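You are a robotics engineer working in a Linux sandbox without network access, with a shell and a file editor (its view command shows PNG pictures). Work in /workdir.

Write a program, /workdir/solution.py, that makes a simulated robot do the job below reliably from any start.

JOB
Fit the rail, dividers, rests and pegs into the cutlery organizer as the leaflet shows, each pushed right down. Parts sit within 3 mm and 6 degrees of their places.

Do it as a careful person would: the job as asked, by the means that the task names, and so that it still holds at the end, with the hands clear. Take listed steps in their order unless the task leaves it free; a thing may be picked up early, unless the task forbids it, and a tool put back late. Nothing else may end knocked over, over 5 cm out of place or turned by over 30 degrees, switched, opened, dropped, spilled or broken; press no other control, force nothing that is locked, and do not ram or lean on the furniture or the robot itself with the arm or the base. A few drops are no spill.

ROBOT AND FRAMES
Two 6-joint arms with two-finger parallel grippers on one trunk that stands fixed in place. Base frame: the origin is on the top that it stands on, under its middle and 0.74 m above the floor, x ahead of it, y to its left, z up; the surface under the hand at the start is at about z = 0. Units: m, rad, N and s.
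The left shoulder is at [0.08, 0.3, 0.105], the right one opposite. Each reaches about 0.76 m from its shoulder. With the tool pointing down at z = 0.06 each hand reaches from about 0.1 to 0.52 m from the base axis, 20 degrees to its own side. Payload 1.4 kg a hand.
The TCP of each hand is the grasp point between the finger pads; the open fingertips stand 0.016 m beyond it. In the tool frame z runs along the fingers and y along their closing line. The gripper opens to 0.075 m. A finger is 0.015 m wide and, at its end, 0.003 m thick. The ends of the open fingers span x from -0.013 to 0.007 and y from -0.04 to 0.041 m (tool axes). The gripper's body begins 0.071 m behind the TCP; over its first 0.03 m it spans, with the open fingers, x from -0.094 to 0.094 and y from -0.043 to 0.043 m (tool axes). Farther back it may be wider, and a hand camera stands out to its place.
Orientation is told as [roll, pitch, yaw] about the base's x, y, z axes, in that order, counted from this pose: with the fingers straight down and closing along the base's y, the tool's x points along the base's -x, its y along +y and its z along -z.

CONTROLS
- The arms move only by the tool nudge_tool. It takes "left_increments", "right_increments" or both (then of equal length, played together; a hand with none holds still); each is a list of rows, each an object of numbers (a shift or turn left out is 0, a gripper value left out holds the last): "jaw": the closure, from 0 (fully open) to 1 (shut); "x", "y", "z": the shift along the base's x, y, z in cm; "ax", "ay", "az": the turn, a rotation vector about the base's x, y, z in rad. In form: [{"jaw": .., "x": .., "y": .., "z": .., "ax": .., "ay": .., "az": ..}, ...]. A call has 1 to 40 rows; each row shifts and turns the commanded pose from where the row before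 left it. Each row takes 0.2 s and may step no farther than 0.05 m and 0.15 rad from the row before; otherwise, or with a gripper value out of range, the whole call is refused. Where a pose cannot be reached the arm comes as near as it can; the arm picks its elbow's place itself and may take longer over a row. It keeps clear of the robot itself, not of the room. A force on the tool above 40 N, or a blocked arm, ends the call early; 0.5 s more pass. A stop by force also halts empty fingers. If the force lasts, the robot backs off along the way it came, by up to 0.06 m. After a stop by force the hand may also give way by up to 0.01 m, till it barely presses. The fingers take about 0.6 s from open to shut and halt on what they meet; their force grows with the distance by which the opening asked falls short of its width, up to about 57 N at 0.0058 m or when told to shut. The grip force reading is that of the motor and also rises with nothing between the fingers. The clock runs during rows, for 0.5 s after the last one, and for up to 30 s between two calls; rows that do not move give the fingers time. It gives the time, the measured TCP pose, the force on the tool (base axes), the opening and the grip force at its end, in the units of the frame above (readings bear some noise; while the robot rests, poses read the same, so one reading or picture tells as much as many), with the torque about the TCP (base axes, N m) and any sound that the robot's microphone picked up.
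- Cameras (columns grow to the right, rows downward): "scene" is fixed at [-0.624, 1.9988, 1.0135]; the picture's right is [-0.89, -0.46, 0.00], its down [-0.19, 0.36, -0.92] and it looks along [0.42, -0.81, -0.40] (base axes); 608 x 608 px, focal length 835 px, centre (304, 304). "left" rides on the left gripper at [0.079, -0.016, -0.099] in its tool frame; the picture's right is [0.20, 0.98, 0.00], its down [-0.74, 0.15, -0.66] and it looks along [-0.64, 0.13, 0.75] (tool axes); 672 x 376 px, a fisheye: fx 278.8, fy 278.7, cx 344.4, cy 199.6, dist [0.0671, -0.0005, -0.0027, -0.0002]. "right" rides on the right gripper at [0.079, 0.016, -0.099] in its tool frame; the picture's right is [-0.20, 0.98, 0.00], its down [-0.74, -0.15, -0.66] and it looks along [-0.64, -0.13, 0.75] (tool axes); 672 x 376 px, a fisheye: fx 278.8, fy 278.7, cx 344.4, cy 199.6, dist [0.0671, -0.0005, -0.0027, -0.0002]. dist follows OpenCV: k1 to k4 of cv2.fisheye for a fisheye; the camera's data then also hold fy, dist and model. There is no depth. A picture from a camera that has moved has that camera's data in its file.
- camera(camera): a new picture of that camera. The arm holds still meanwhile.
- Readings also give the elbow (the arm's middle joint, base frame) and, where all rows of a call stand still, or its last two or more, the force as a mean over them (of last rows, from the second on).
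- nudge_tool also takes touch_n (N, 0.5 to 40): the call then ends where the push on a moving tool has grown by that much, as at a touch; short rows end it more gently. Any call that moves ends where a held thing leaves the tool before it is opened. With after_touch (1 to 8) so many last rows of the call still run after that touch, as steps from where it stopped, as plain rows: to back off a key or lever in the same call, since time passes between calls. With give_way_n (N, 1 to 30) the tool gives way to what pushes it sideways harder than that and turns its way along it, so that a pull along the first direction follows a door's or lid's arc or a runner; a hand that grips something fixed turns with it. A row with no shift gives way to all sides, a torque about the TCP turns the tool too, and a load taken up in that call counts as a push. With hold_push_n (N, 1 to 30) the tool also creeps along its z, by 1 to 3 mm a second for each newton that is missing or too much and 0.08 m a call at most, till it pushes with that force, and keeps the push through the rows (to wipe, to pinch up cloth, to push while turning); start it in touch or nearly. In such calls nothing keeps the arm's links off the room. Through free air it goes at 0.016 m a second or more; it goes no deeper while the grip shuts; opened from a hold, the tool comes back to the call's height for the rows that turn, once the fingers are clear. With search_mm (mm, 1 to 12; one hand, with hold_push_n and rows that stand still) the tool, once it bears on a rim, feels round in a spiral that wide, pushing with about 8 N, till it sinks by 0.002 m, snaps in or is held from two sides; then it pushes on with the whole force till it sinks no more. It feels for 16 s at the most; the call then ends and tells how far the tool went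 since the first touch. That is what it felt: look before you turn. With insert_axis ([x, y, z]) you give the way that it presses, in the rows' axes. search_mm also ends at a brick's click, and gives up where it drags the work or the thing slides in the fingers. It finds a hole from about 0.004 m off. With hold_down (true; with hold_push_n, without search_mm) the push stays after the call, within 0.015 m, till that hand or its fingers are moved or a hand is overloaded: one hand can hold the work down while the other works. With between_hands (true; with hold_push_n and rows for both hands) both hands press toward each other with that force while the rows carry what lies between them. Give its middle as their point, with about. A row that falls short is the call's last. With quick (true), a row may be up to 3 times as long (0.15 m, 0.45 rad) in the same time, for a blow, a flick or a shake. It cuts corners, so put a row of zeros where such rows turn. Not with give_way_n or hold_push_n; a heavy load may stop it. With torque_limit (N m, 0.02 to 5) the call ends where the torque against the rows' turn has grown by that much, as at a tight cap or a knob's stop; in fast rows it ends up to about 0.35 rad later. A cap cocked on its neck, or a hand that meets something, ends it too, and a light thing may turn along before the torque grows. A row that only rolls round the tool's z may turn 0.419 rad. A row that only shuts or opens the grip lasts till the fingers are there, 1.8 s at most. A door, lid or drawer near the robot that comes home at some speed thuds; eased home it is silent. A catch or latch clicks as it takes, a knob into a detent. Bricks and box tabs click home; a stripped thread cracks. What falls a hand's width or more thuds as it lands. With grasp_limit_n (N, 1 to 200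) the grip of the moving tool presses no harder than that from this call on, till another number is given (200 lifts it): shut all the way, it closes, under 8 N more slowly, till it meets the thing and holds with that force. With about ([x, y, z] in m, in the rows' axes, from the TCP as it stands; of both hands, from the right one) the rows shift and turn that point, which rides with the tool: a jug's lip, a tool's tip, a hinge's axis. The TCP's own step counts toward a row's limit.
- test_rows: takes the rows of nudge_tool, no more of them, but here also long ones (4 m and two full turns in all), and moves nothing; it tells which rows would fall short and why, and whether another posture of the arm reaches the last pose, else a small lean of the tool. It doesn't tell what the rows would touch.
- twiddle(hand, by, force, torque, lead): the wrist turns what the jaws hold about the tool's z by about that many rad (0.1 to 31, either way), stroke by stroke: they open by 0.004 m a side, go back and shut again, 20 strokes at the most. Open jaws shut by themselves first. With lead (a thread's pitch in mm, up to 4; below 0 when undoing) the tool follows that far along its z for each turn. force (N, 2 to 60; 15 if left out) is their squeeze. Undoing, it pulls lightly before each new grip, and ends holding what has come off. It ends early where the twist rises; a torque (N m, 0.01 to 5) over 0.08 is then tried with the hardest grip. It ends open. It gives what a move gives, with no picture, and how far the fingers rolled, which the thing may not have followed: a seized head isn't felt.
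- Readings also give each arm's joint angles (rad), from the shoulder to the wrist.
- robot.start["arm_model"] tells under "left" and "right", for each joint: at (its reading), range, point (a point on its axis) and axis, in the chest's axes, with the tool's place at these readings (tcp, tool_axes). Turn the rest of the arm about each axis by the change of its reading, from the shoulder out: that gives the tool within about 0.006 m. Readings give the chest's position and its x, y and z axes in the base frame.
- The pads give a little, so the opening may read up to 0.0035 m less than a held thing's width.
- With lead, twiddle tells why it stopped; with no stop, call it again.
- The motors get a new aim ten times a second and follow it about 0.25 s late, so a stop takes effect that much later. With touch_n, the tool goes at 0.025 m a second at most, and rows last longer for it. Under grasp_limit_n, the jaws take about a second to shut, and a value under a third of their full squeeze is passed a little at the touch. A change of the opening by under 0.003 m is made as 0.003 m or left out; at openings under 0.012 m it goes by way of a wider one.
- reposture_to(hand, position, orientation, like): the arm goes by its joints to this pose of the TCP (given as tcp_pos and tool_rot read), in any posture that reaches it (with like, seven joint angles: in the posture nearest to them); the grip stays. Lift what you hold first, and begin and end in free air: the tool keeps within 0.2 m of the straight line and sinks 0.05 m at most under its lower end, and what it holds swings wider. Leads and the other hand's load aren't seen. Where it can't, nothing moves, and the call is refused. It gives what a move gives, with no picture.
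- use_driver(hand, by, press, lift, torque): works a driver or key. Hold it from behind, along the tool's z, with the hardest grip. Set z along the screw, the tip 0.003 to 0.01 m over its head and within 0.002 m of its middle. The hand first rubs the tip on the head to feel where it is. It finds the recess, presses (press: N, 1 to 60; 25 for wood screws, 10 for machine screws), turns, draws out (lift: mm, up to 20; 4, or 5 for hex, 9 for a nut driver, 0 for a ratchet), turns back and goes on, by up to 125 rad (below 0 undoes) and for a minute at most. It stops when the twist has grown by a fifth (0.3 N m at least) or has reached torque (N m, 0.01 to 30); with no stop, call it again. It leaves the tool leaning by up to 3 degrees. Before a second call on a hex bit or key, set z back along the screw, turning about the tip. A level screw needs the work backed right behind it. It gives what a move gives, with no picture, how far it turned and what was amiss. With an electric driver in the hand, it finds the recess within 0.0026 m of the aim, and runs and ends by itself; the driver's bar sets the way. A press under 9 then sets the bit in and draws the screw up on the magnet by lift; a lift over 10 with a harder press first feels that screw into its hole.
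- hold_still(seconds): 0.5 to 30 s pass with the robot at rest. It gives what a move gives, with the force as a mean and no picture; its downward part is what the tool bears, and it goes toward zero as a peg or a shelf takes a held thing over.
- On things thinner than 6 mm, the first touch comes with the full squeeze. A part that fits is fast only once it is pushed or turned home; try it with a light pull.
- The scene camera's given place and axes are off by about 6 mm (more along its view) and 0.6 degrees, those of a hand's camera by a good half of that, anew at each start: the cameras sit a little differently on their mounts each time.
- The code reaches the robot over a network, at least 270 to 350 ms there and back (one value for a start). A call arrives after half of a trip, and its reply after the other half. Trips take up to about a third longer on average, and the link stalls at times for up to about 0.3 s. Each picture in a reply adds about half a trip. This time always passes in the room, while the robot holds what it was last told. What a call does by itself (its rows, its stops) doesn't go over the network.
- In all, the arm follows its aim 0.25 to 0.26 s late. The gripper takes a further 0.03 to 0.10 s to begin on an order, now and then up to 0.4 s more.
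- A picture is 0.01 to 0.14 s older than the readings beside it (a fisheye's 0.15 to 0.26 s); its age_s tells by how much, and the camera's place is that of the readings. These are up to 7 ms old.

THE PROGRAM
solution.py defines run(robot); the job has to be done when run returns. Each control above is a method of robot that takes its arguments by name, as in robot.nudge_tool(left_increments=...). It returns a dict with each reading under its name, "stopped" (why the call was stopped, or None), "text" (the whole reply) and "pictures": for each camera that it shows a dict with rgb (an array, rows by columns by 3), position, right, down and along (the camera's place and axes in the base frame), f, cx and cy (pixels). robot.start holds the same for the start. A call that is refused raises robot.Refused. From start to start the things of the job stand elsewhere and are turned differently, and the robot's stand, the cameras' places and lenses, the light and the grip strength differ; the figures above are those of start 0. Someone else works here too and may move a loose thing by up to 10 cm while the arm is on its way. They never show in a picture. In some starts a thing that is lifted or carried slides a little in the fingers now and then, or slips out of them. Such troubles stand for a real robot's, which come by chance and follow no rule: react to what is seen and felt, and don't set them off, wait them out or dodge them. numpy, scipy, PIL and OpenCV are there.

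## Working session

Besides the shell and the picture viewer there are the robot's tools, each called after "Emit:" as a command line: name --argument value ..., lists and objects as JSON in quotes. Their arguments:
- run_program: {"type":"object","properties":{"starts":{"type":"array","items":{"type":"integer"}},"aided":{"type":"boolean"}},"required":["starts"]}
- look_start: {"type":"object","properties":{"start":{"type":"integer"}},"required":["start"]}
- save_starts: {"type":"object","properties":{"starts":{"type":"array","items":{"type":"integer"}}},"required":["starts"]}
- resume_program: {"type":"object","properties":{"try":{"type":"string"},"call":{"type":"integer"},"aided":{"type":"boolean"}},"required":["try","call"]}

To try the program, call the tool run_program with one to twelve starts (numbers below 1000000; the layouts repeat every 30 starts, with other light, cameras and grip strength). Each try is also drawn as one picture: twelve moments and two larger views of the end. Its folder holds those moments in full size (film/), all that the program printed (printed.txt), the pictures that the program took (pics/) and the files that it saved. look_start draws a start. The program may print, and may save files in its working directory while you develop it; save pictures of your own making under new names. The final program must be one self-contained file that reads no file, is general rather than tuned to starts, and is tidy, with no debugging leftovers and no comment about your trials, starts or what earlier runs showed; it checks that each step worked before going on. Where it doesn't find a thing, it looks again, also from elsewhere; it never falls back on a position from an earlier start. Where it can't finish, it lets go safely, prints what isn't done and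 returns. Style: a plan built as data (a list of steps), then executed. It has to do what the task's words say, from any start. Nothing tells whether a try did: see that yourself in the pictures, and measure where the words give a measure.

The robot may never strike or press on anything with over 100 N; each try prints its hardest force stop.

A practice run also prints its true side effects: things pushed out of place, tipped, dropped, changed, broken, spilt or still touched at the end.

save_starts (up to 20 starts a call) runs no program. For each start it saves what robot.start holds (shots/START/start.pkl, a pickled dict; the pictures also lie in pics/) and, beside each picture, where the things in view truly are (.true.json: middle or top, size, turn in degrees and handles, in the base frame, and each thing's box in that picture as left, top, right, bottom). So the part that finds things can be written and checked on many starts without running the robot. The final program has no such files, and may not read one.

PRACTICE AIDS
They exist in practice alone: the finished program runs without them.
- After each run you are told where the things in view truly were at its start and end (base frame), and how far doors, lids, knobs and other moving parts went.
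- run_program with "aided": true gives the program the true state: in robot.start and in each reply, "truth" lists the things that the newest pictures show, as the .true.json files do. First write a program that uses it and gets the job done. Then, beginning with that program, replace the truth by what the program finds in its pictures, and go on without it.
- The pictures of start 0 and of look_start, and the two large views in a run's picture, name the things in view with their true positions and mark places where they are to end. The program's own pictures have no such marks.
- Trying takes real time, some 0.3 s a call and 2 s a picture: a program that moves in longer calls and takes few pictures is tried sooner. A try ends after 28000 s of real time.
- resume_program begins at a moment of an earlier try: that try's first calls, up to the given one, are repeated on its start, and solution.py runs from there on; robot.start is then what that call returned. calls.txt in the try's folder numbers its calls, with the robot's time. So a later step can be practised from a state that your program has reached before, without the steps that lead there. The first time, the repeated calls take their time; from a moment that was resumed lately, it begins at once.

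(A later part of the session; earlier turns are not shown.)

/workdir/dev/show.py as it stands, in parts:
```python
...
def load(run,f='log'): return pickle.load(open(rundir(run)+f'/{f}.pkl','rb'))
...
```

```bash
cd /workdir && for s in 102 108; do python3 - $s <<'EOF'
import sys,glob,json,numpy as np
d='runs/033_start'+sys.argv[1]
calls=[l.split() for l in open(d+'/calls.txt')]; cams=[c for c in calls if c[-1]=='camera']
P=sorted(glob.glob(d+'/pics/*.json'))
P=[p for p in P if not p.split('/')[-1].startswith('000')]
print(d,len(calls),len(cams),len(P))
n={'102':(108,130),'108':(132,156)}[sys.argv[1]]
for k,(c,p) in list(enumerate(zip(cams,P)))[n[0]:n[1]]:
    j=json.load(open(p)); print(k,c[0],c[1],p.split('/')[-1][:-5],np.round(j['position'],2),end=' | ')
print()
EOF
done
```

```text
runs/033_start102 762 196 196
108 471 1277.7 527_right [ 0.24 -0.31  0.15] | 109 473 1283.3 529_right [ 0.24 -0.31  0.19] | 110 476 1294.6 532_right [ 0.07 -0.1   0.11] | 111 478 1302.0 534_right [ 0.07 -0.1   0.06] | 112 488 1326.6 545_right [ 0.07 -0.09  0.04] | 113 492 1333.1 549_right [ 0.07 -0.1   0.08] | 114 495 1347.1 552_left [0.15 0.04 0.18] | 115 499 1356.5 556_left [0.15 0.03 0.12] | 116 501 1362.3 558_left [0.15 0.03 0.16] | 117 503 1367.6 560_left [0.3  0.35 0.2 ] | 118 506 1375.7 563_left [0.3  0.35 0.17] | 119 519 1408.3 577_left [0.3  0.35 0.14] | 120 525 1422.5 583_left [0.3  0.36 0.13] | 121 527 1425.5 585_left [0.3  0.36 0.14] | 122 532 1436.7 590_left [0.3  0.35 0.13] | 123 534 1439.3 592_left [0.31 0.35 0.14] | 124 543 1461.2 602_left [0.3  0.35 0.12] | 125 547 1468.3 606_left [0.31 0.35 0.16] | 126 549 1474.6 608_left [0.23 0.04 0.19] | 127 552 1480.9 611_left [0.22 0.03 0.14] | 128 554 1486.7 613_left [0.22 0.03 0.18] | 129 556 1493.0 615_left [0.27 0.11 0.22] | 
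runs/033_start108 742 194 194
132 527 1444.4 585_right [ 0.2  -0.37  0.16] | 133 529 1449.2 587_right [ 0.34 -0.08  0.21] | 134 532 1458.1 590_right [ 0.34 -0.07  0.17] | 135 547 1496.2 605_right [ 0.34 -0.07  0.14] | 136 560 1528.7 619_right [ 0.34 -0.07  0.12] | 137 564 1535.5 623_right [ 0.34 -0.07  0.16] | 138 566 1542.9 625_right [ 0.22 -0.22  0.19] | 139 569 1549.1 628_right [ 0.22 -0.22  0.14] | 140 571 1555.1 630_right [ 0.22 -0.22  0.18] | 141 573 1559.0 632_right [ 0.27 -0.09  0.22] | 142 575 1568.7 634_right [ 0.27 -0.08  0.15] | 143 583 1588.2 642_right [ 0.27 -0.08  0.14] | 144 587 1594.8 646_right [ 0.27 -0.08  0.18] | 145 589 1600.4 649_right [ 0.23 -0.28  0.2 ] | 146 592 1607.0 652_right [ 0.23 -0.28  0.15] | 147 594 1612.8 654_right [ 0.23 -0.28  0.19] | 148 596 1616.8 656_right [ 0.27 -0.1   0.23] | 149 598 1626.3 658_right [ 0.27 -0.1   0.16] | 150 606 1646.0 666_right [ 0.27 -0.1   0.16] | 151 608 1648.9 668_right [ 0.27 -0.1   0.16] | 152 619 1676.2 679_right [ 0.27 -0.1   0.15] | 153 623 1683.1 684_right [ 0.27 -0.1   0.18] | 154 625 1688.7 686_right [ 0.22 -0.33  0.19] | 155 629 1697.9 690_right [ 0.22 -0.33  0.14] | 
```

```bash
cd /workdir/dev && grep -l test_rows *.py; grep -l selfcol *.py; cat $(grep -l test_rows *.py | tail -1) | head -50; python3 - <<'EOF'
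import pickle
D=pickle.load(open('selfcol.pkl','rb')); print(type(D),len(D)); print(D[0] if isinstance(D,list) else list(D)[:5])
EOF
```

```text
x7.py
x8.py
s3.py
s4.py
s5.py
s7.py

import pickle
def run(robot):
    b=Bench(robot); rng=np.random.default_rng(0); out=[]
    for h in b.hands:
        h.play([np.append(h.aim[0], h.home[1:]), h.home], pace=0.8)
    for h in b.hands[::-1]:
      h.play([np.array([-0.6*h.side,-0.15,0,-0.4,0,0])],pause=2); h.reset_aim()
      def sample():
        while True:
            p=np.array([rng.uniform(-0.06,0.22),h.side*rng.uniform(-0.05,0.2),rng.uniform(0.015,0.11)])
            T=pose(p)@turn(z=rng.uniform(-3.2,3.2))@turn(y=rng.uniform(-0.9,0.9))@DOWN
            j=h._joints_for(T)
            if h.slack(j)<0.03 or h.cramp(j)>0: continue
            g,f,u=h.balls(j,0.04,NO_BALLS); B=np.vstack([g,f])
            d=(MAST.distance(B[:,:3],1)-B[:,3]).min()
            if 0<d<0.07: return j
      for k in range(500 if h.side<0 else 250):
        j=sample(); path=np.linspace(h.aim,j,7); path[1:6]+=np.outer([0.5,0.9,1,0.9,0.5],(0,-0.25,-0.3,0.2,0,0))
        P=h.read_pose(path)
        rows=[dict(zip(("x","y","z","ax","ay","az"),map(float,(*(100*(b_[:3,3]-a[:3,3])),*rotvec(b_@inverse(a)))))) for a,b_ in zip(P,P[1:])]
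        try: r=robot.test_rows(**{h.name+'_increments':rows}); out.append((h.name,j,r['text']))
        except robot.Refused as e: out.append((h.name,j,'REFUSED '+str(e)))
      h.play([h.home],pause=2)
    pickle.dump(out,open('out.pkl','wb'))
    for n,j,t in out[:6]: print(t[:300])
<class 'tuple'> 2
[array([[-1.41585284,  0.68961672, -0.46915549, -0.21976076,  0.41337924,
        -1.5690526 ],
       [-1.16159216, -0.20406775,  0.61083632, -0.60038849,  0.02402134,
         0.1218911 ],
       [-1.79138718, -0.44668961,  0.77963157, -0.15338134,  0.37910408,
        -1.11480518],
       ...,
       [-1.2981981 ,  0.23111015,  0.20027905, -0.40557774, -0.35167767,
        -1.64560332],
       [-1.39456783,  0.36310263, -0.07939138, -0.67022747,  0.56934478,
         0.92412337],
       [-1.49894361, -0.38083211,  0.93096273, -0.54777232,  0.03681145,
         1.63478757]], shape=(651, 6)), array([False, False, False, False, False,  True, False, False, False,
       False, False, False, False, False, False, False, False,  True,
       False, False,  True, False, False, False, False, False, False,
       False, False, False, False, False, False, False, False, False,
        True, False, False, False, False, False, False, False, False,
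       False, False, False,  True, False, False, False, False, False,
       False, False,  True, False, False, False,  True, False, False,
       False,  True, False,  True, False, False, False, False,  True,
       False, False, False, False, False, False,  True, False, False,
       False, False,  True, False, False, False, False, False, False,
        True, False,  True,  True, False, False,  True,  True, False,
        True, False,  True, False, False, False, False, False, False,
        True, False, False, False, False, False, False, False, False,
       False, False, False, False,  True, False, False, False, False,
       False, False, False, False,  True, False, False,  True, False,
       False, False, False, False,  True, False, False, False, False,
       False, False, False, False,  True, False, False, False,  True,
        True, False, False, False,  True, False,  True,  True, False,
       False, False, False, False, False, False, False, False, False,
        True, False, False,  True, False,  True, False,  True, False,
       False, False,  True, False, False, False, False, False, False,
       False, False, False, False,  True, False, False, False,  True,
       False,  True, False, False, False, False, False, False, False,
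        True, False, False, False,  True, False, False,  True,  True,
       False,  True, False,  True,  True, False, False,  True,  True,
       False,  True,  True, False, False,  True, False, False,  True,
       False, False, False, False,  True, False, False, False, False,
       False, False, False, False, False, False, False, False, False,
       False, False, False, False, False,  True, False, False, False,
        True,  True, False, False,  True, False, False,  True, False,
       False,  True, False,  True, False, False, False, False, False,
        True,  True, False, False, False, False, False,  True, False,
       False,  True, False, False, False, False, False, False, False,
       False,  True, False, False,  True, False,  True, False, False,
       False, False, False, False,  True, False,  True, False, False,
       False, False, False, False, False, False, False, False, False,
       False, False, False, False, False,  True, False, False, False,
       False, False, False, False, False, False,  True, False, False,
       False, False, False, False, False,  True, False, False, False,
       False,  True, False, False, False, False, False, False,  True,
       False, False,  True, False, False, False, False, False, False,
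       False,  True, False,  True, False, False, False, False, False,
       False, False,  True, False, False, False, False,  True, False,
       False, False, False,  True, False, False, False, False, False,
       False, False, False, False, False, False,  True, False,  True,
       False, False, False, False, False, False, False, False, False,
       False, False, False, False, False, False, False, False, False,
       False, False, False, False, False,  True, False, False, False,
        True, False, False, False,  True, False, False, False, False,
       False, False, False, False, False,  True, False, False, False,
        True, False,  True,  True, False, False, False, False, False,
        True, False,  True, False, False,  True, False, False, False,
       False, False, False, False, False, False, False, False,  True,
        True, False,  True,  True, False, False, False, False, False,
        True,  True,  True, False,  True,  True, False, False, False,
        True,  True, False, False, False, False, False,  True,  True,
       False, False, False, False, False, False, False, False,  True,
       False, False, False, False, False, False, False, False,  True,
       False, False, False,  True, False, False, False,  True,  True,
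       False, False, False, False, False, False, False, False, False,
       False,  True, False, False, False, False, False,  True, False,
       False, False, False, False, False, False, False, False, False,
        True, False,  True, False, False, False, False, False, False,
        True, False, False, False, False, False, False, False, False,
       False,  True, False, False,  True, False,  True, False, False,
       False, False, False, False, False, False, False, False, False,
       False, False,  True,  True,  True,  True, False,  True,  True,
       False, False, False, False,  True, False, False,  True, False,
       False, False,  True, False, False, False, False, False, False,
       False, False, False, False, False, False, False, False, False,
       False, False, False,  True, False, False, False, False, False,
       False, False, False, False,  True,  True, False, False, False,
       False, False,  True])]
```

```bash
cd /workdir; wc -l src/*; cat src/a_head.py src/e_hand.py src/f_room.py
```

```text
   142 src/a_head.py
   179 src/b_shapes.py
   248 src/c_vision.py
    83 src/d_belief.py
   210 src/e_hand.py
   150 src/f_room.py
   590 src/g_bench.py
   268 src/h_plan.py
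   372 src/i_job.py
  2242 total
"""Assemble the cutlery organizer: rail, dividers, rests and pegs, in the leaflet's order.

The arm's readings are some millimetres and degrees off, so every part is placed by
sight: the hand camera fits solid models of the things to their edges, and those fits
also calibrate the arms as the work goes on. Lengths are in metres, angles in radians.
"""
import collections
import contextlib
import functools
import itertools
import math

import cv2
import numpy as np

MM = 1e-3
DEG = math.pi / 180
HANDS = ("left", "right")
UP = np.array([0.0, 0.0, 1.0])
SPINS = np.array([np.pad(np.cross(np.eye(3), axis), (0, 1)) for axis in np.eye(3)])


class Trouble(Exception):
    """Something didn't go as it should; the text says what."""


class Lost(Trouble):
    """A thing isn't where it was thought to be."""

    def __init__(self, thing, fault="isn't where it was"):
        super().__init__(f"the {thing.name} {fault}")
        self.thing = thing


# ---------------------------------------------------------------- poses

def rotation(vector):
    return cv2.Rodrigues(np.asarray(vector, float))[0]


def rotvec(matrix):
    axis = np.array([matrix[2, 1] - matrix[1, 2], matrix[0, 2] - matrix[2, 0], matrix[1, 0] - matrix[0, 1]]) / 2
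    sine, cosine = np.linalg.norm(axis), (np.trace(matrix[:3, :3]) - 1) / 2
    if cosine < -0.99:
        return cv2.Rodrigues(np.array(matrix[:3, :3]))[0].ravel()
    return axis if sine < 1e-9 else axis * math.atan2(sine, cosine) / sine


def pose(position=(0, 0, 0), turn=(0, 0, 0)):
    result = np.eye(4)
    result[:3, :3] = rotation(turn) if np.ndim(turn) == 1 else turn
    result[:3, 3] = position
    return result


def shift(x=0.0, y=0.0, z=0.0):
    return pose((x, y, z))


def turn(x=0.0, y=0.0, z=0.0):
    return pose(turn=(x, y, z))


def turns(axis, angles):
    """A stack of turns about x, y or z, given as 0, 1 or 2: one axis for all, or one for each of the last angles."""
    spin, angles = SPINS[axis], np.asarray(angles)[..., None, None]
    return np.eye(4) + np.sin(angles) * spin + (1 - np.cos(angles)) * (spin @ spin)


def flat(x, y, yaw, z=0.0):
    return pose((x, y, z), (0, 0, yaw))


def yaw_of(frame):
    return math.atan2(frame[1, 0], frame[0, 0])


def inverse(frame):
    return np.linalg.inv(frame)


def carry(frame, points):
    """The points as the frame holds them; a stack of frames gives a stack of point sets."""
    origin = frame[:3, 3] if frame.ndim == 2 else frame[..., None, :3, 3]
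    return np.asarray(points) @ frame[..., :3, :3].swapaxes(-1, -2) + origin


def twist(frame):
    """A small pose as six numbers: rotation vector, then shift."""
    return np.concatenate([rotvec(frame), frame[:3, 3]])


def untwist(numbers):
    return pose(numbers[3:], numbers[:3])


def skew(vector):
    x, y, z = vector
    return np.array([[0, -z, y], [z, 0, -x], [-y, x, 0]])


def adjoint(frame):
    result = np.zeros((6, 6))
    result[:3, :3] = result[3:, 3:] = frame[:3, :3]
    result[3:, :3] = skew(frame[:3, 3]) @ frame[:3, :3]
    return result


def spread(degrees, millimetres, axes=np.eye(4)):
    """Covariance of a twist whose turns and shifts along these axes have the given deviations."""
    root = adjoint(axes) * np.concatenate([np.broadcast_to(degrees, 3) * DEG, np.broadcast_to(millimetres, 3) * MM])
    return root @ root.T


def level(frame):
    """The base's axes as seen from the frame."""
    return pose(turn=frame[:3, :3].T)


def unit(vectors):
    return vectors / np.maximum(np.linalg.norm(vectors, axis=-1, keepdims=True), 1e-12)


def norm(vector):
    return float(np.linalg.norm(vector))


def norms(vectors):
    return np.linalg.norm(vectors, axis=-1)


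def grid(*values):
    """All points whose numbers are taken from these lists, one from each."""
    return np.array(list(itertools.product(*values)))


def along(corners, spacing):
    """Evenly spaced points on a line through the corners; the first three numbers of each are its place."""
    corners = np.array(corners, float)
    marks = np.cumsum(norms(np.diff(corners[:, :3], axis=0, prepend=corners[:1, :3])))
    stops = np.linspace(0, marks[-1], math.ceil(marks[-1] / spacing) + 1)
    return np.stack([np.interp(stops, marks, column) for column in corners.T], 1)


# ---------------------------------------------------------------- arms

UPPER_ARM, FOREARM, WRIST, TOOL = 0.264, (0.245, 0.06), 0.074, np.array([0.044, 0, 0.1663])
DOWN = pose(turn=np.diag([-1.0, 1.0, -1.0]))
FLANGE = DOWN @ pose(TOOL)
JOINT_AXES = [2, 1, 1, 1, 0, 2]
JOINT_PLACES = np.array([shift(), shift(0.02), shift(z=UPPER_ARM), shift(FOREARM[0], 0, FOREARM[1]),
                         shift(z=-WRIST), shift()])
JOINT_DOUBTS = (1.0, 1.2, 1.2, 3.0, 1.5, 1.5)
STRAIGHT_ELBOW = math.atan2(FOREARM[1], FOREARM[0]) - math.pi / 2
WANDER = spread(0.25, 1.0)
FULL_OPENING = 75.5 * MM
MOST_TRIM = np.array([0.02, 0.04, 0.06, 0.04, 0.025, 0.025])

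# A tremor of the joints that hardly moves the TCP, but keeps their friction from holding the tool off its way.
TREMOR = np.array([0.008, 0.014, -0.014, 0.014, -0.014, -0.014])

# Balls (x, y, z, radius) that outline a finger, the gripper's body and the camera, in the tool frame.
FINGER_BALLS = MM * np.vstack([
    along([(6, 1.5, 15, 1.4), (6, 6, -12, 1.5), (6, 10, -20, 2), (5, 22, -50, 3), (5, 23, -64, 4)], 6),
    along([(6, 1.5, -4, 1.5), (5, 3, -60, 3)], 9),
    along([(-3.6, 1.5, 15, 1.4), (-17.5, 1.5, 1, 1.5), (-29.5, 3, -17, 2), (-44, 5, -31, 3), (-64, 7, -48, 4),
           (-92, 9, -66, 5)], 7),
    along([(-8, 4, -4, 1.5), (-12, 8, -22, 2), (-28, 15, -50, 4)], 9)])
BODY_BALLS = MM * np.vstack([
    along([(6, -40, -72, 8), (-96, -40, -72, 8), (-96, 40, -72, 8), (6, 40, -72, 8), (6, -40, -72, 8)], 18),
    [(x, y, -86, 24) for x in (-78, -44, -10) for y in (-25, 0, 25)],
    [(-43, 0, z, 38) for z in (-115, -145, -175)]])
CAMERA_BALLS = MM * np.array([(87, 16, -110, 21), (62, 12, -120, 13), (40, 9, -120, 13), (18, 6, -120, 13)])
NO_BALLS = np.zeros((0, 4))
ARM_RADIUS = 0.04


def links(joints):
    return JOINT_PLACES @ turns(JOINT_AXES, joints)


class Hand:
    """An arm with its gripper and camera.

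    Joint angles are kept as turns about JOINT_AXES. A pose is "read" as the motors report it,
    or "true" as the belief has it. The robot is told only steps, and its soft joints sag, so `aim`
    holds the angles at which the arm would now rest in free air, and is trimmed by the readings.
    The kinematics take single poses or stacks of them.
    """

    def __init__(self, robot, belief, name):
        self.robot, self.name, self.side = robot, name, 1 if name == "left" else -1
        self.foot = np.array([0.06, 0.3 * self.side, 0.105])
        ranges = np.array(robot.start["arm_model"][name]["range"])
        self.low, self.high = np.sort([self._turns(column) for column in ranges.T], axis=0)
        self.low[2] = STRAIGHT_ELBOW + 0.25
        self.chain = [Node(belief, None, pose(self.foot), spread((0.5, 1.0, 0.3), 5))]
        for axis, doubt in zip(np.eye(3)[JOINT_AXES], JOINT_DOUBTS):
            self.chain.append(Node(belief, self.chain[-1], np.eye(4), spread(axis * doubt + 0.05, 0.4)))
        self.tool = Node(belief, self.chain[-1], FLANGE, WANDER)
        mount = turn(z=-self.side * 11.67 * DEG) @ turn(y=-41.07 * DEG) @ turn(z=90 * DEG)
        mount = shift(0.0792, -0.0163 * self.side, -0.099) @ mount
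        self.camera = Node(belief, self.tool, mount, spread(0.35, (2, 2, 4.5)))
        self.home = np.array([1.15 * self.side, -0.15, 0.0, -0.4, 0.0, 0.0])
        self.joints = self.load = self.view = None
        self.take(robot.start)
        self.reset_aim()

    def _turns(self, angles):
        heading, shoulder, _, elbow, bend, swing, roll = angles
        return np.array([-self.side * heading, shoulder, elbow - math.pi / 2, bend - math.pi / 2,
                         self.side * (swing - math.pi / 2), self.side * roll])

    def take(self, reply):
        """Follow the readings of a reply."""
        joints = self._turns(reply[self.name + "_joint angles"])
        if self.joints is not None:
            self.tool.fade(math.exp(-norm(joints - self.joints) / 0.8), WANDER)
        self.joints = joints
        for node, link in zip(self.chain[1:], links(joints)):
            node.local = link
        self.opening = reply[self.name + "_gripper_width"]
        self.force = np.array(reply[self.name + "_ft_force"])
        if norm(self.force) > 8:
            self.tool.blur(WANDER * (norm(self.force) / 12) ** 2)

    def reset_aim(self):
        self.aim, self.trim = self.joints, np.zeros(6)

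    def trim_aim(self):
        """Take in what the arm falls short by in free air; the limit keeps an unseen contact from building up."""
        trim = self.trim + 0.6 * (self.joints - self.aim)
        trim /= max(1, (abs(trim) / MOST_TRIM).max())
        self.aim, self.trim = self.aim + trim - self.trim, trim

    def lag(self):
        """The twist by which the tool is off its aim, in the tool's frame."""
        return twist(inverse(self.read_pose(self.aim)) @ self.read_pose(self.joints))

    def read_pose(self, joints):
        return functools.reduce(np.matmul, np.moveaxis(links(joints), -3, 0), pose(self.foot)) @ FLANGE

    def true_frames(self, joints):
        """The true frames of the foot, of the six joints and of the tool."""
        frames = [self.chain[0].frame]
        for node, link in zip(self.chain[1:], np.moveaxis(links(joints), -3, 0)):
            frames.append(frames[-1] @ link @ node.error)
        return frames + [frames[-1] @ FLANGE @ self.tool.error]

    def true_pose(self, joints):
        return self.true_frames(joints)[-1]

    def _joints_for(self, read):
        x, y, z = np.moveaxis(read[..., :3, 3] - read[..., :3, :3] @ TOOL - self.foot, -1, 0)
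        heading = np.arctan2(y, x)
        rows = np.moveaxis((read @ DOWN)[..., :3, :3], (-2, -1), (0, 1))
        ahead = np.cos(heading) * rows[0] + np.sin(heading) * rows[1]
        aside = np.cos(heading) * rows[1] - np.sin(heading) * rows[0]
        pitch = np.arctan2(ahead[2], rows[2, 2])
        out, up = np.hypot(x, y) - JOINT_PLACES[1, 0, 3] + WRIST * np.sin(pitch), z + WRIST * np.cos(pitch)
        forearm = math.hypot(*FOREARM)
        stretch = (out ** 2 + up ** 2 - UPPER_ARM ** 2 - forearm ** 2) / (2 * UPPER_ARM * forearm)
        bend = np.arccos(np.clip(stretch, -1, 1))
        shoulder = np.arctan2(out, up) - np.arctan2(forearm * np.sin(bend), UPPER_ARM + forearm * np.cos(bend))
        elbow = bend + STRAIGHT_ELBOW
        return np.stack([heading, shoulder, elbow, pitch - shoulder - elbow,
                         np.arcsin(np.clip(-aside[2], -1, 1)), np.arctan2(aside[0], aside[1])], -1)

    def solve(self, goal):
        """Joint angles that truly bring the tool to `goal`; out of reach, their slack is negative."""
        joints = self._joints_for(goal)
        for _ in range(3):
            joints = self._joints_for(goal @ inverse(self.true_pose(joints)) @ self.read_pose(joints))
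        return joints

    def reaches(self, joints):
        return ((joints > self.low) & (joints < self.high)).all(-1)

    def slack(self, joints):
        """How far the nearest joint is from its stop; a nearly straight elbow counts as one, for it is inexact."""
        to_stop = np.minimum(joints - self.low, self.high - joints).min(-1)
        return np.minimum(to_stop, 0.6 * (joints[..., 2] - self.low[2] - 0.25))

    def cramp(self, joints):
        """From 0 to 1, how likely the robot is to hold the hand back: near the arm's foot, or swung in to the mast."""
        palm = carry(self.read_pose(joints), [(-0.02, 0, -0.045)])[..., 0, :] - self.foot * (1, 1, 0)
        gap = norms(palm - np.clip(palm, (0, -0.03, 0), (0, 0.03, 0.046)))
        return np.maximum(np.clip((0.142 - gap) / 0.024, 0, 1), np.clip(-self.side * joints[..., 0] - 1.5, 0, 0.4))

    def balls(self, joints, opening, load):
        """Balls (x, y, z, radius) round the gripper with its load, the forearm and the upper arm."""
        frames, body = self.true_frames(joints), np.vstack([BODY_BALLS, CAMERA_BALLS * (1, -self.side, 1, 1), load])
        shut = np.vstack([FINGER_BALLS, FINGER_BALLS * (1, -1, 1, 1), body])
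        sides = np.repeat([(0, 0.5, 0), (0, -0.5, 0), (0, 0, 0)], [len(FINGER_BALLS)] * 2 + [len(body)], axis=0)
        shoulder, elbow, wrist = (frame[..., :3, 3] for frame in frames[2:5])
        groups = ((carry(frames[-1], shut[:, :3] + np.multiply.outer(opening, sides)), shut[:, 3:]),
                  (np.linspace(wrist, elbow, 6, axis=-2), ARM_RADIUS),
                  (np.linspace(elbow, shoulder, 6, axis=-2), ARM_RADIUS))
        return [np.concatenate([centres, radii + 0 * centres[..., :1]], -1) for centres, radii in groups]

    def load_balls(self):
        return NO_BALLS if self.load is None else self.load.balls_in(self.tool.frame)

    def way_up(self, tool):
        """The way up from a tool pose: straight up with a load, else as steep as lets the fingers slide off a thing."""
        return UP if self.load else unit(UP - tool[2, 1] * tool[:3, 1] - tool[2, 1] ** 2 * tool[:3, 2])

    def slide_axes(self):
        """Axes in the held part's frame whose z is the way it tends to slide: between straight out and down."""
        x, _, z = UP - self.tool.frame[2, :3]
        return inverse(self.load.own) @ turn(y=math.atan2(x, z))

    def nudge(self, rows, **options):
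        try:
            reply = self.robot.nudge_tool(**{self.name + "_increments": rows}, **options)
        except self.robot.Refused as refusal:
            raise Trouble(f"the {self.name} arm refused to move: {refusal}") from refusal
        self.take(reply)
        if reply["stopped"] or "out of reach" in reply["text"]:
            self.reset_aim()
            raise Trouble(f"the {self.name} arm was stopped: {reply['stopped'] or 'out of reach'}")

    def play(self, path=(), jaw=None, pace=1.0, pause=0):
        """Move the aim through a list of joint angles, then stand still for `pause` rows."""
        poses = [self.read_pose(self.aim)]
        for start, end in zip([self.aim, *path], path):
            count = 1
            while True:
                steps = self.read_pose(np.linspace(start, end, count + 1))
                size = max(max(norm(b[:3, 3] - a[:3, 3]) / 0.04, norm(rotvec(b @ inverse(a))) / 0.13)
                           for a, b in zip(steps, steps[1:])) / pace
                if size <= 1:
                    break
                count = max(count + 1, math.ceil(count * size))
            poses.extend(steps[1:])
        shifts = np.diff([np.round(frame[:3, 3] * 100, 2) for frame in poses], axis=0)  # the robot takes whole 0.1 mm
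        rows = [dict(zip(("x", "y", "z", "ax", "ay", "az"), map(float, (*step, *rotvec(b @ inverse(a))))))
                for step, a, b in zip(shifts, poses, poses[1:])] + [{"x": 0.0} for _ in range(pause)]
        rows = rows or [{}]
        if jaw is not None:
            rows[0]["jaw"] = min(1.0, max(0.0, 1 - jaw / FULL_OPENING))
        for first in range(0, len(rows), 40):
            self.nudge(rows[first:first + 40])
        self.aim = path[-1] if len(path) else self.aim

    def creep(self, poses):
        """Move the tool exactly through these true poses, one to a row, with a tremor that dies away at the end."""
        path = self.solve(np.array([*poses] + [poses[-1]] * max(3, 8 - len(poses))))
        if not self.reaches(path).all():
            raise Trouble(f"the {self.name} arm is at the end of its reach")
        beats = np.arange(len(path))[::-1]
        self.play(list(path + np.outer((-1) ** beats * np.minimum(beats / 5, 1), TREMOR)), pause=1)


# ---------------------------------------------------------------- room to move

MAST = Shape([(-38, 38, -38, 38, 0, 66), (-250, 30, -34, 34, 0, 900)], rods=[(0, 0, 52, 0, 44)])
ARM_BASE = Shape([(-38, 38, -102, 102, 0, 12), (-42, 42, -42, 42, 0, 130)])
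RESTING_ARM = Shape([(-60, 50, -85, 50, 100, 450), (0, 260, 0, 500, 200, 450)])
LEAFLET = Shape([(0, 200, -320, 320, 0, 310)])
UNSEEN = Shape([(-100, 700, -900, 900, 0, 95), (530, 700, -900, 900, 0, 300),
                (-300, 0, 420, 900, 0, 900), (-300, 0, -900, -420, 0, 900)])
SURROUNDINGS = Shape([(680, 900, -1200, 1200, 0, 900), (-300, 0, 720, 1200, 0, 900), (-300, 0, -1200, -720, 0, 900)])
LEAFLET_LEAN = 26 * DEG
FAR = 0.025
BERTHS = (0.024, 0.015, 0.007)
RAISE = np.array([0, -0.8, 0.1, 0.2, 0, 0])


class Cluster:
    """A solid of balls (x, y, z, radius)."""

    def __init__(self, balls):
        self.centres, self.radii = balls[:, :3], balls[:, 3]
        self.corners = np.array([self.centres.min(0) - self.radii.max(), self.centres.max(0) + self.radii.max()])

    def distance(self, points, limit):
        squares = (points ** 2).sum(-1, keepdims=True) - 2 * points @ self.centres.T + (self.centres ** 2).sum(1)
        return (np.sqrt(abs(squares)) - self.radii).min(-1)


class Room:
    """Tells how near an arm would come to the table, the things and the robot, and finds ways round them.

    Only one arm works at a time; the other is taken to be at its home, unless it's among the `guests`.
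    """

    def __init__(self, hands, things):
        self.hands, self.things = hands, things
        self.robot = [(MAST, np.eye(4))] + [(ARM_BASE, shift(*hand.foot[:2])) for hand in hands]
        self.fences, self.guests = [(UNSEEN, np.eye(4))], []
        self.random = np.random.default_rng(0)

    def other(self, hand):
        return self.hands[hand is self.hands[0]]

    @contextlib.contextmanager
    def beside(self, hand, joints):
        """Have this arm stand at these joint angles meanwhile."""
        balls = np.vstack(hand.balls(joints, hand.opening + 10 * MM, NO_BALLS))
        self.guests = [(Cluster(balls + (0, 0, 0, 2 * MM)), np.eye(4))]
        try:
            yield
        finally:
            self.guests = []

    def solids(self, skip=()):
        things = [(thing.shape, thing.frame) for thing in self.things if thing not in skip]
        return self.robot + self.fences + self.guests + things

    @staticmethod
    def ball_gaps(balls, solids):
        """The gap between each ball and the nearest solid; gaps over FAR are told as FAR."""
        centres, radii = balls[..., :3], balls[..., 3]
        gaps = np.full(radii.shape, FAR)
        low, high = (centres - balls[..., 3:]).reshape(-1, 3).min(0), (centres + balls[..., 3:]).reshape(-1, 3).max(0)
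        for shape, frame in solids:
            corners = carry(frame, shape.corners)
            if (corners.min(0) < high + FAR).all() and (corners.max(0) > low - FAR).all():
                gaps = np.minimum(gaps, shape.distance(carry(inverse(frame), centres), FAR + radii) - radii)
        return gaps

    def gap(self, hand, joints, opening, load=NO_BALLS, skip=()):
        """The smallest gap round the arm at each of a stack of joint angles."""
        gripper, forearm, upper_arm = hand.balls(joints, opening, load)
        balls = np.concatenate([gripper, forearm], -2)
        other_arm = RESTING_ARM, np.diag([1, -hand.side, 1, 1]) @ shift(hand.foot[0], abs(hand.foot[1]))
        gaps = np.minimum(self.ball_gaps(balls, self.solids(skip) + [other_arm]), balls[..., 2] - balls[..., 3])
        offsets = gripper[..., None, :3] - upper_arm[..., None, :, :3]
        own = np.sqrt(np.einsum("...k,...k", offsets, offsets)).min(-1) - gripper[..., 3] - ARM_RADIUS
        return np.minimum(gaps.min(-1), own.min(-1))

    def gap_now(self, hand):
        return self.gap(hand, hand.joints, hand.opening, hand.load_balls(), [hand.load])

    def route(self, hand, goal, opening, berth):
        """Joint angles that lead to the goal with a berth that narrows only toward the ends, or None."""
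        load, skip = hand.load_balls(), [hand.load]
        ends = np.array([hand.aim, goal])
        end_poses = hand.true_pose(ends)
        end_gaps = self.gap(hand, ends, opening, load, skip)
        probes = np.vstack([[(0, 0, 0), (0.09, 0, -0.11), (-0.09, 0, -0.07)], load[::max(1, len(load) // 4), :3]])

        def free(a, b):
            sweep = norms(np.diff(carry(hand.true_pose(np.linspace(a, b, 5)), probes), axis=0)).sum(0).max()
            steps = np.linspace(a, b, 3 + int(sweep / 0.008))
            away = norms(hand.true_pose(steps)[:, None, :3, 3] - end_poses[:, :3, 3])
            needed = np.minimum((end_gaps - 0.7 * MM + 0.25 * np.maximum(away - 0.03, 0)).min(1), berth)
            return all((self.gap(hand, steps[some], opening, load, skip) >= needed[some]).all()
                       for some in (slice(2, None, 5), slice(None)))

        if free(*ends):
            return [goal]
        trees = [[[ends[0]]], [[ends[1]]]]
        for attempt in range(300):
            side = attempt % 2
            if attempt < 8:
                stem, joints = trees[side][0], hand.solve(shift(z=0.025 * (attempt // 2 + 1)) @ end_poses[side])
            else:
                stem = trees[side][self.random.integers(len(trees[side]))]
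                size = self.random.uniform(0.03, min(0.6, 0.1 + attempt / 300))
                jump = size * (RAISE + 0.5 * self.random.standard_normal(6))
                joints = np.clip(stem[-1] + jump, hand.low + 0.07, hand.high - 0.07)
            if hand.slack(joints) < 0.02 or not free(stem[-1], joints):
                continue
            trees[side].append(stem + [joints])
            partners = sorted(trees[1 - side],
                              key=lambda branch: 0.05 * norm(branch[-1] - joints) - hand.true_pose(branch[-1])[2, 3])
            for partner in partners[:2]:
                if free(joints, partner[-1]):
                    path = (stem + [joints] + partner[::-1])[::1 - 2 * side]
                    for k in range(len(path) - 2, 0, -1):
                        if free(path[k - 1], path[k + 1]):
                            del path[k]
                    return path[1:]
        return None

    def paced(self, hand, path, opening):
        """The path cut into steps of one row each, the shorter the nearer the arm is to something."""
        corners = np.array([hand.aim, *path])
        fine = np.vstack([np.linspace(a, b, 2 + int(norm(b - a) / 0.02))[1:] for a, b in zip(corners, corners[1:])])
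        places = hand.true_pose(np.vstack([corners[:1], fine]))[:, :3, 3]
        lengths = np.maximum(norms(np.diff(places, axis=0)),
                             0.25 * abs(np.diff(fine, axis=0, prepend=corners[:1])).max(1))
        to_corner = norms(places[1:, None] - hand.true_pose(corners)[:, :3, 3]).min(1)
        gaps = self.gap(hand, fine, opening, hand.load_balls(), [hand.load])
        rows = np.append(0, np.cumsum(lengths / np.clip(np.minimum(1.5 * gaps, 0.01 + 0.6 * to_corner), 0.007, 0.035)))
        marks = np.linspace(0, rows[-1], math.ceil(rows[-1]) + 1)[1:]
        return list(np.stack([np.interp(marks, rows, column) for column in np.vstack([corners[:1], fine]).T], 1))

    def travel(self, hand, goal, jaw=None):
        """Take the arm to these joint angles, after the other has gone home."""
        other = self.other(hand)
        if not self.guests and goal is not hand.home and norm(other.aim - other.home) > 0.12:
            self.travel(other, other.home)
        opening = max(hand.opening, jaw or 0)
        for berth in BERTHS:
            path = self.route(hand, goal, opening, berth)
            if path:
                hand.play(self.paced(hand, path, opening), jaw=jaw, pause=2)
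                return hand.reset_aim()
        raise Trouble(f"no free way for the {hand.name} arm")
```

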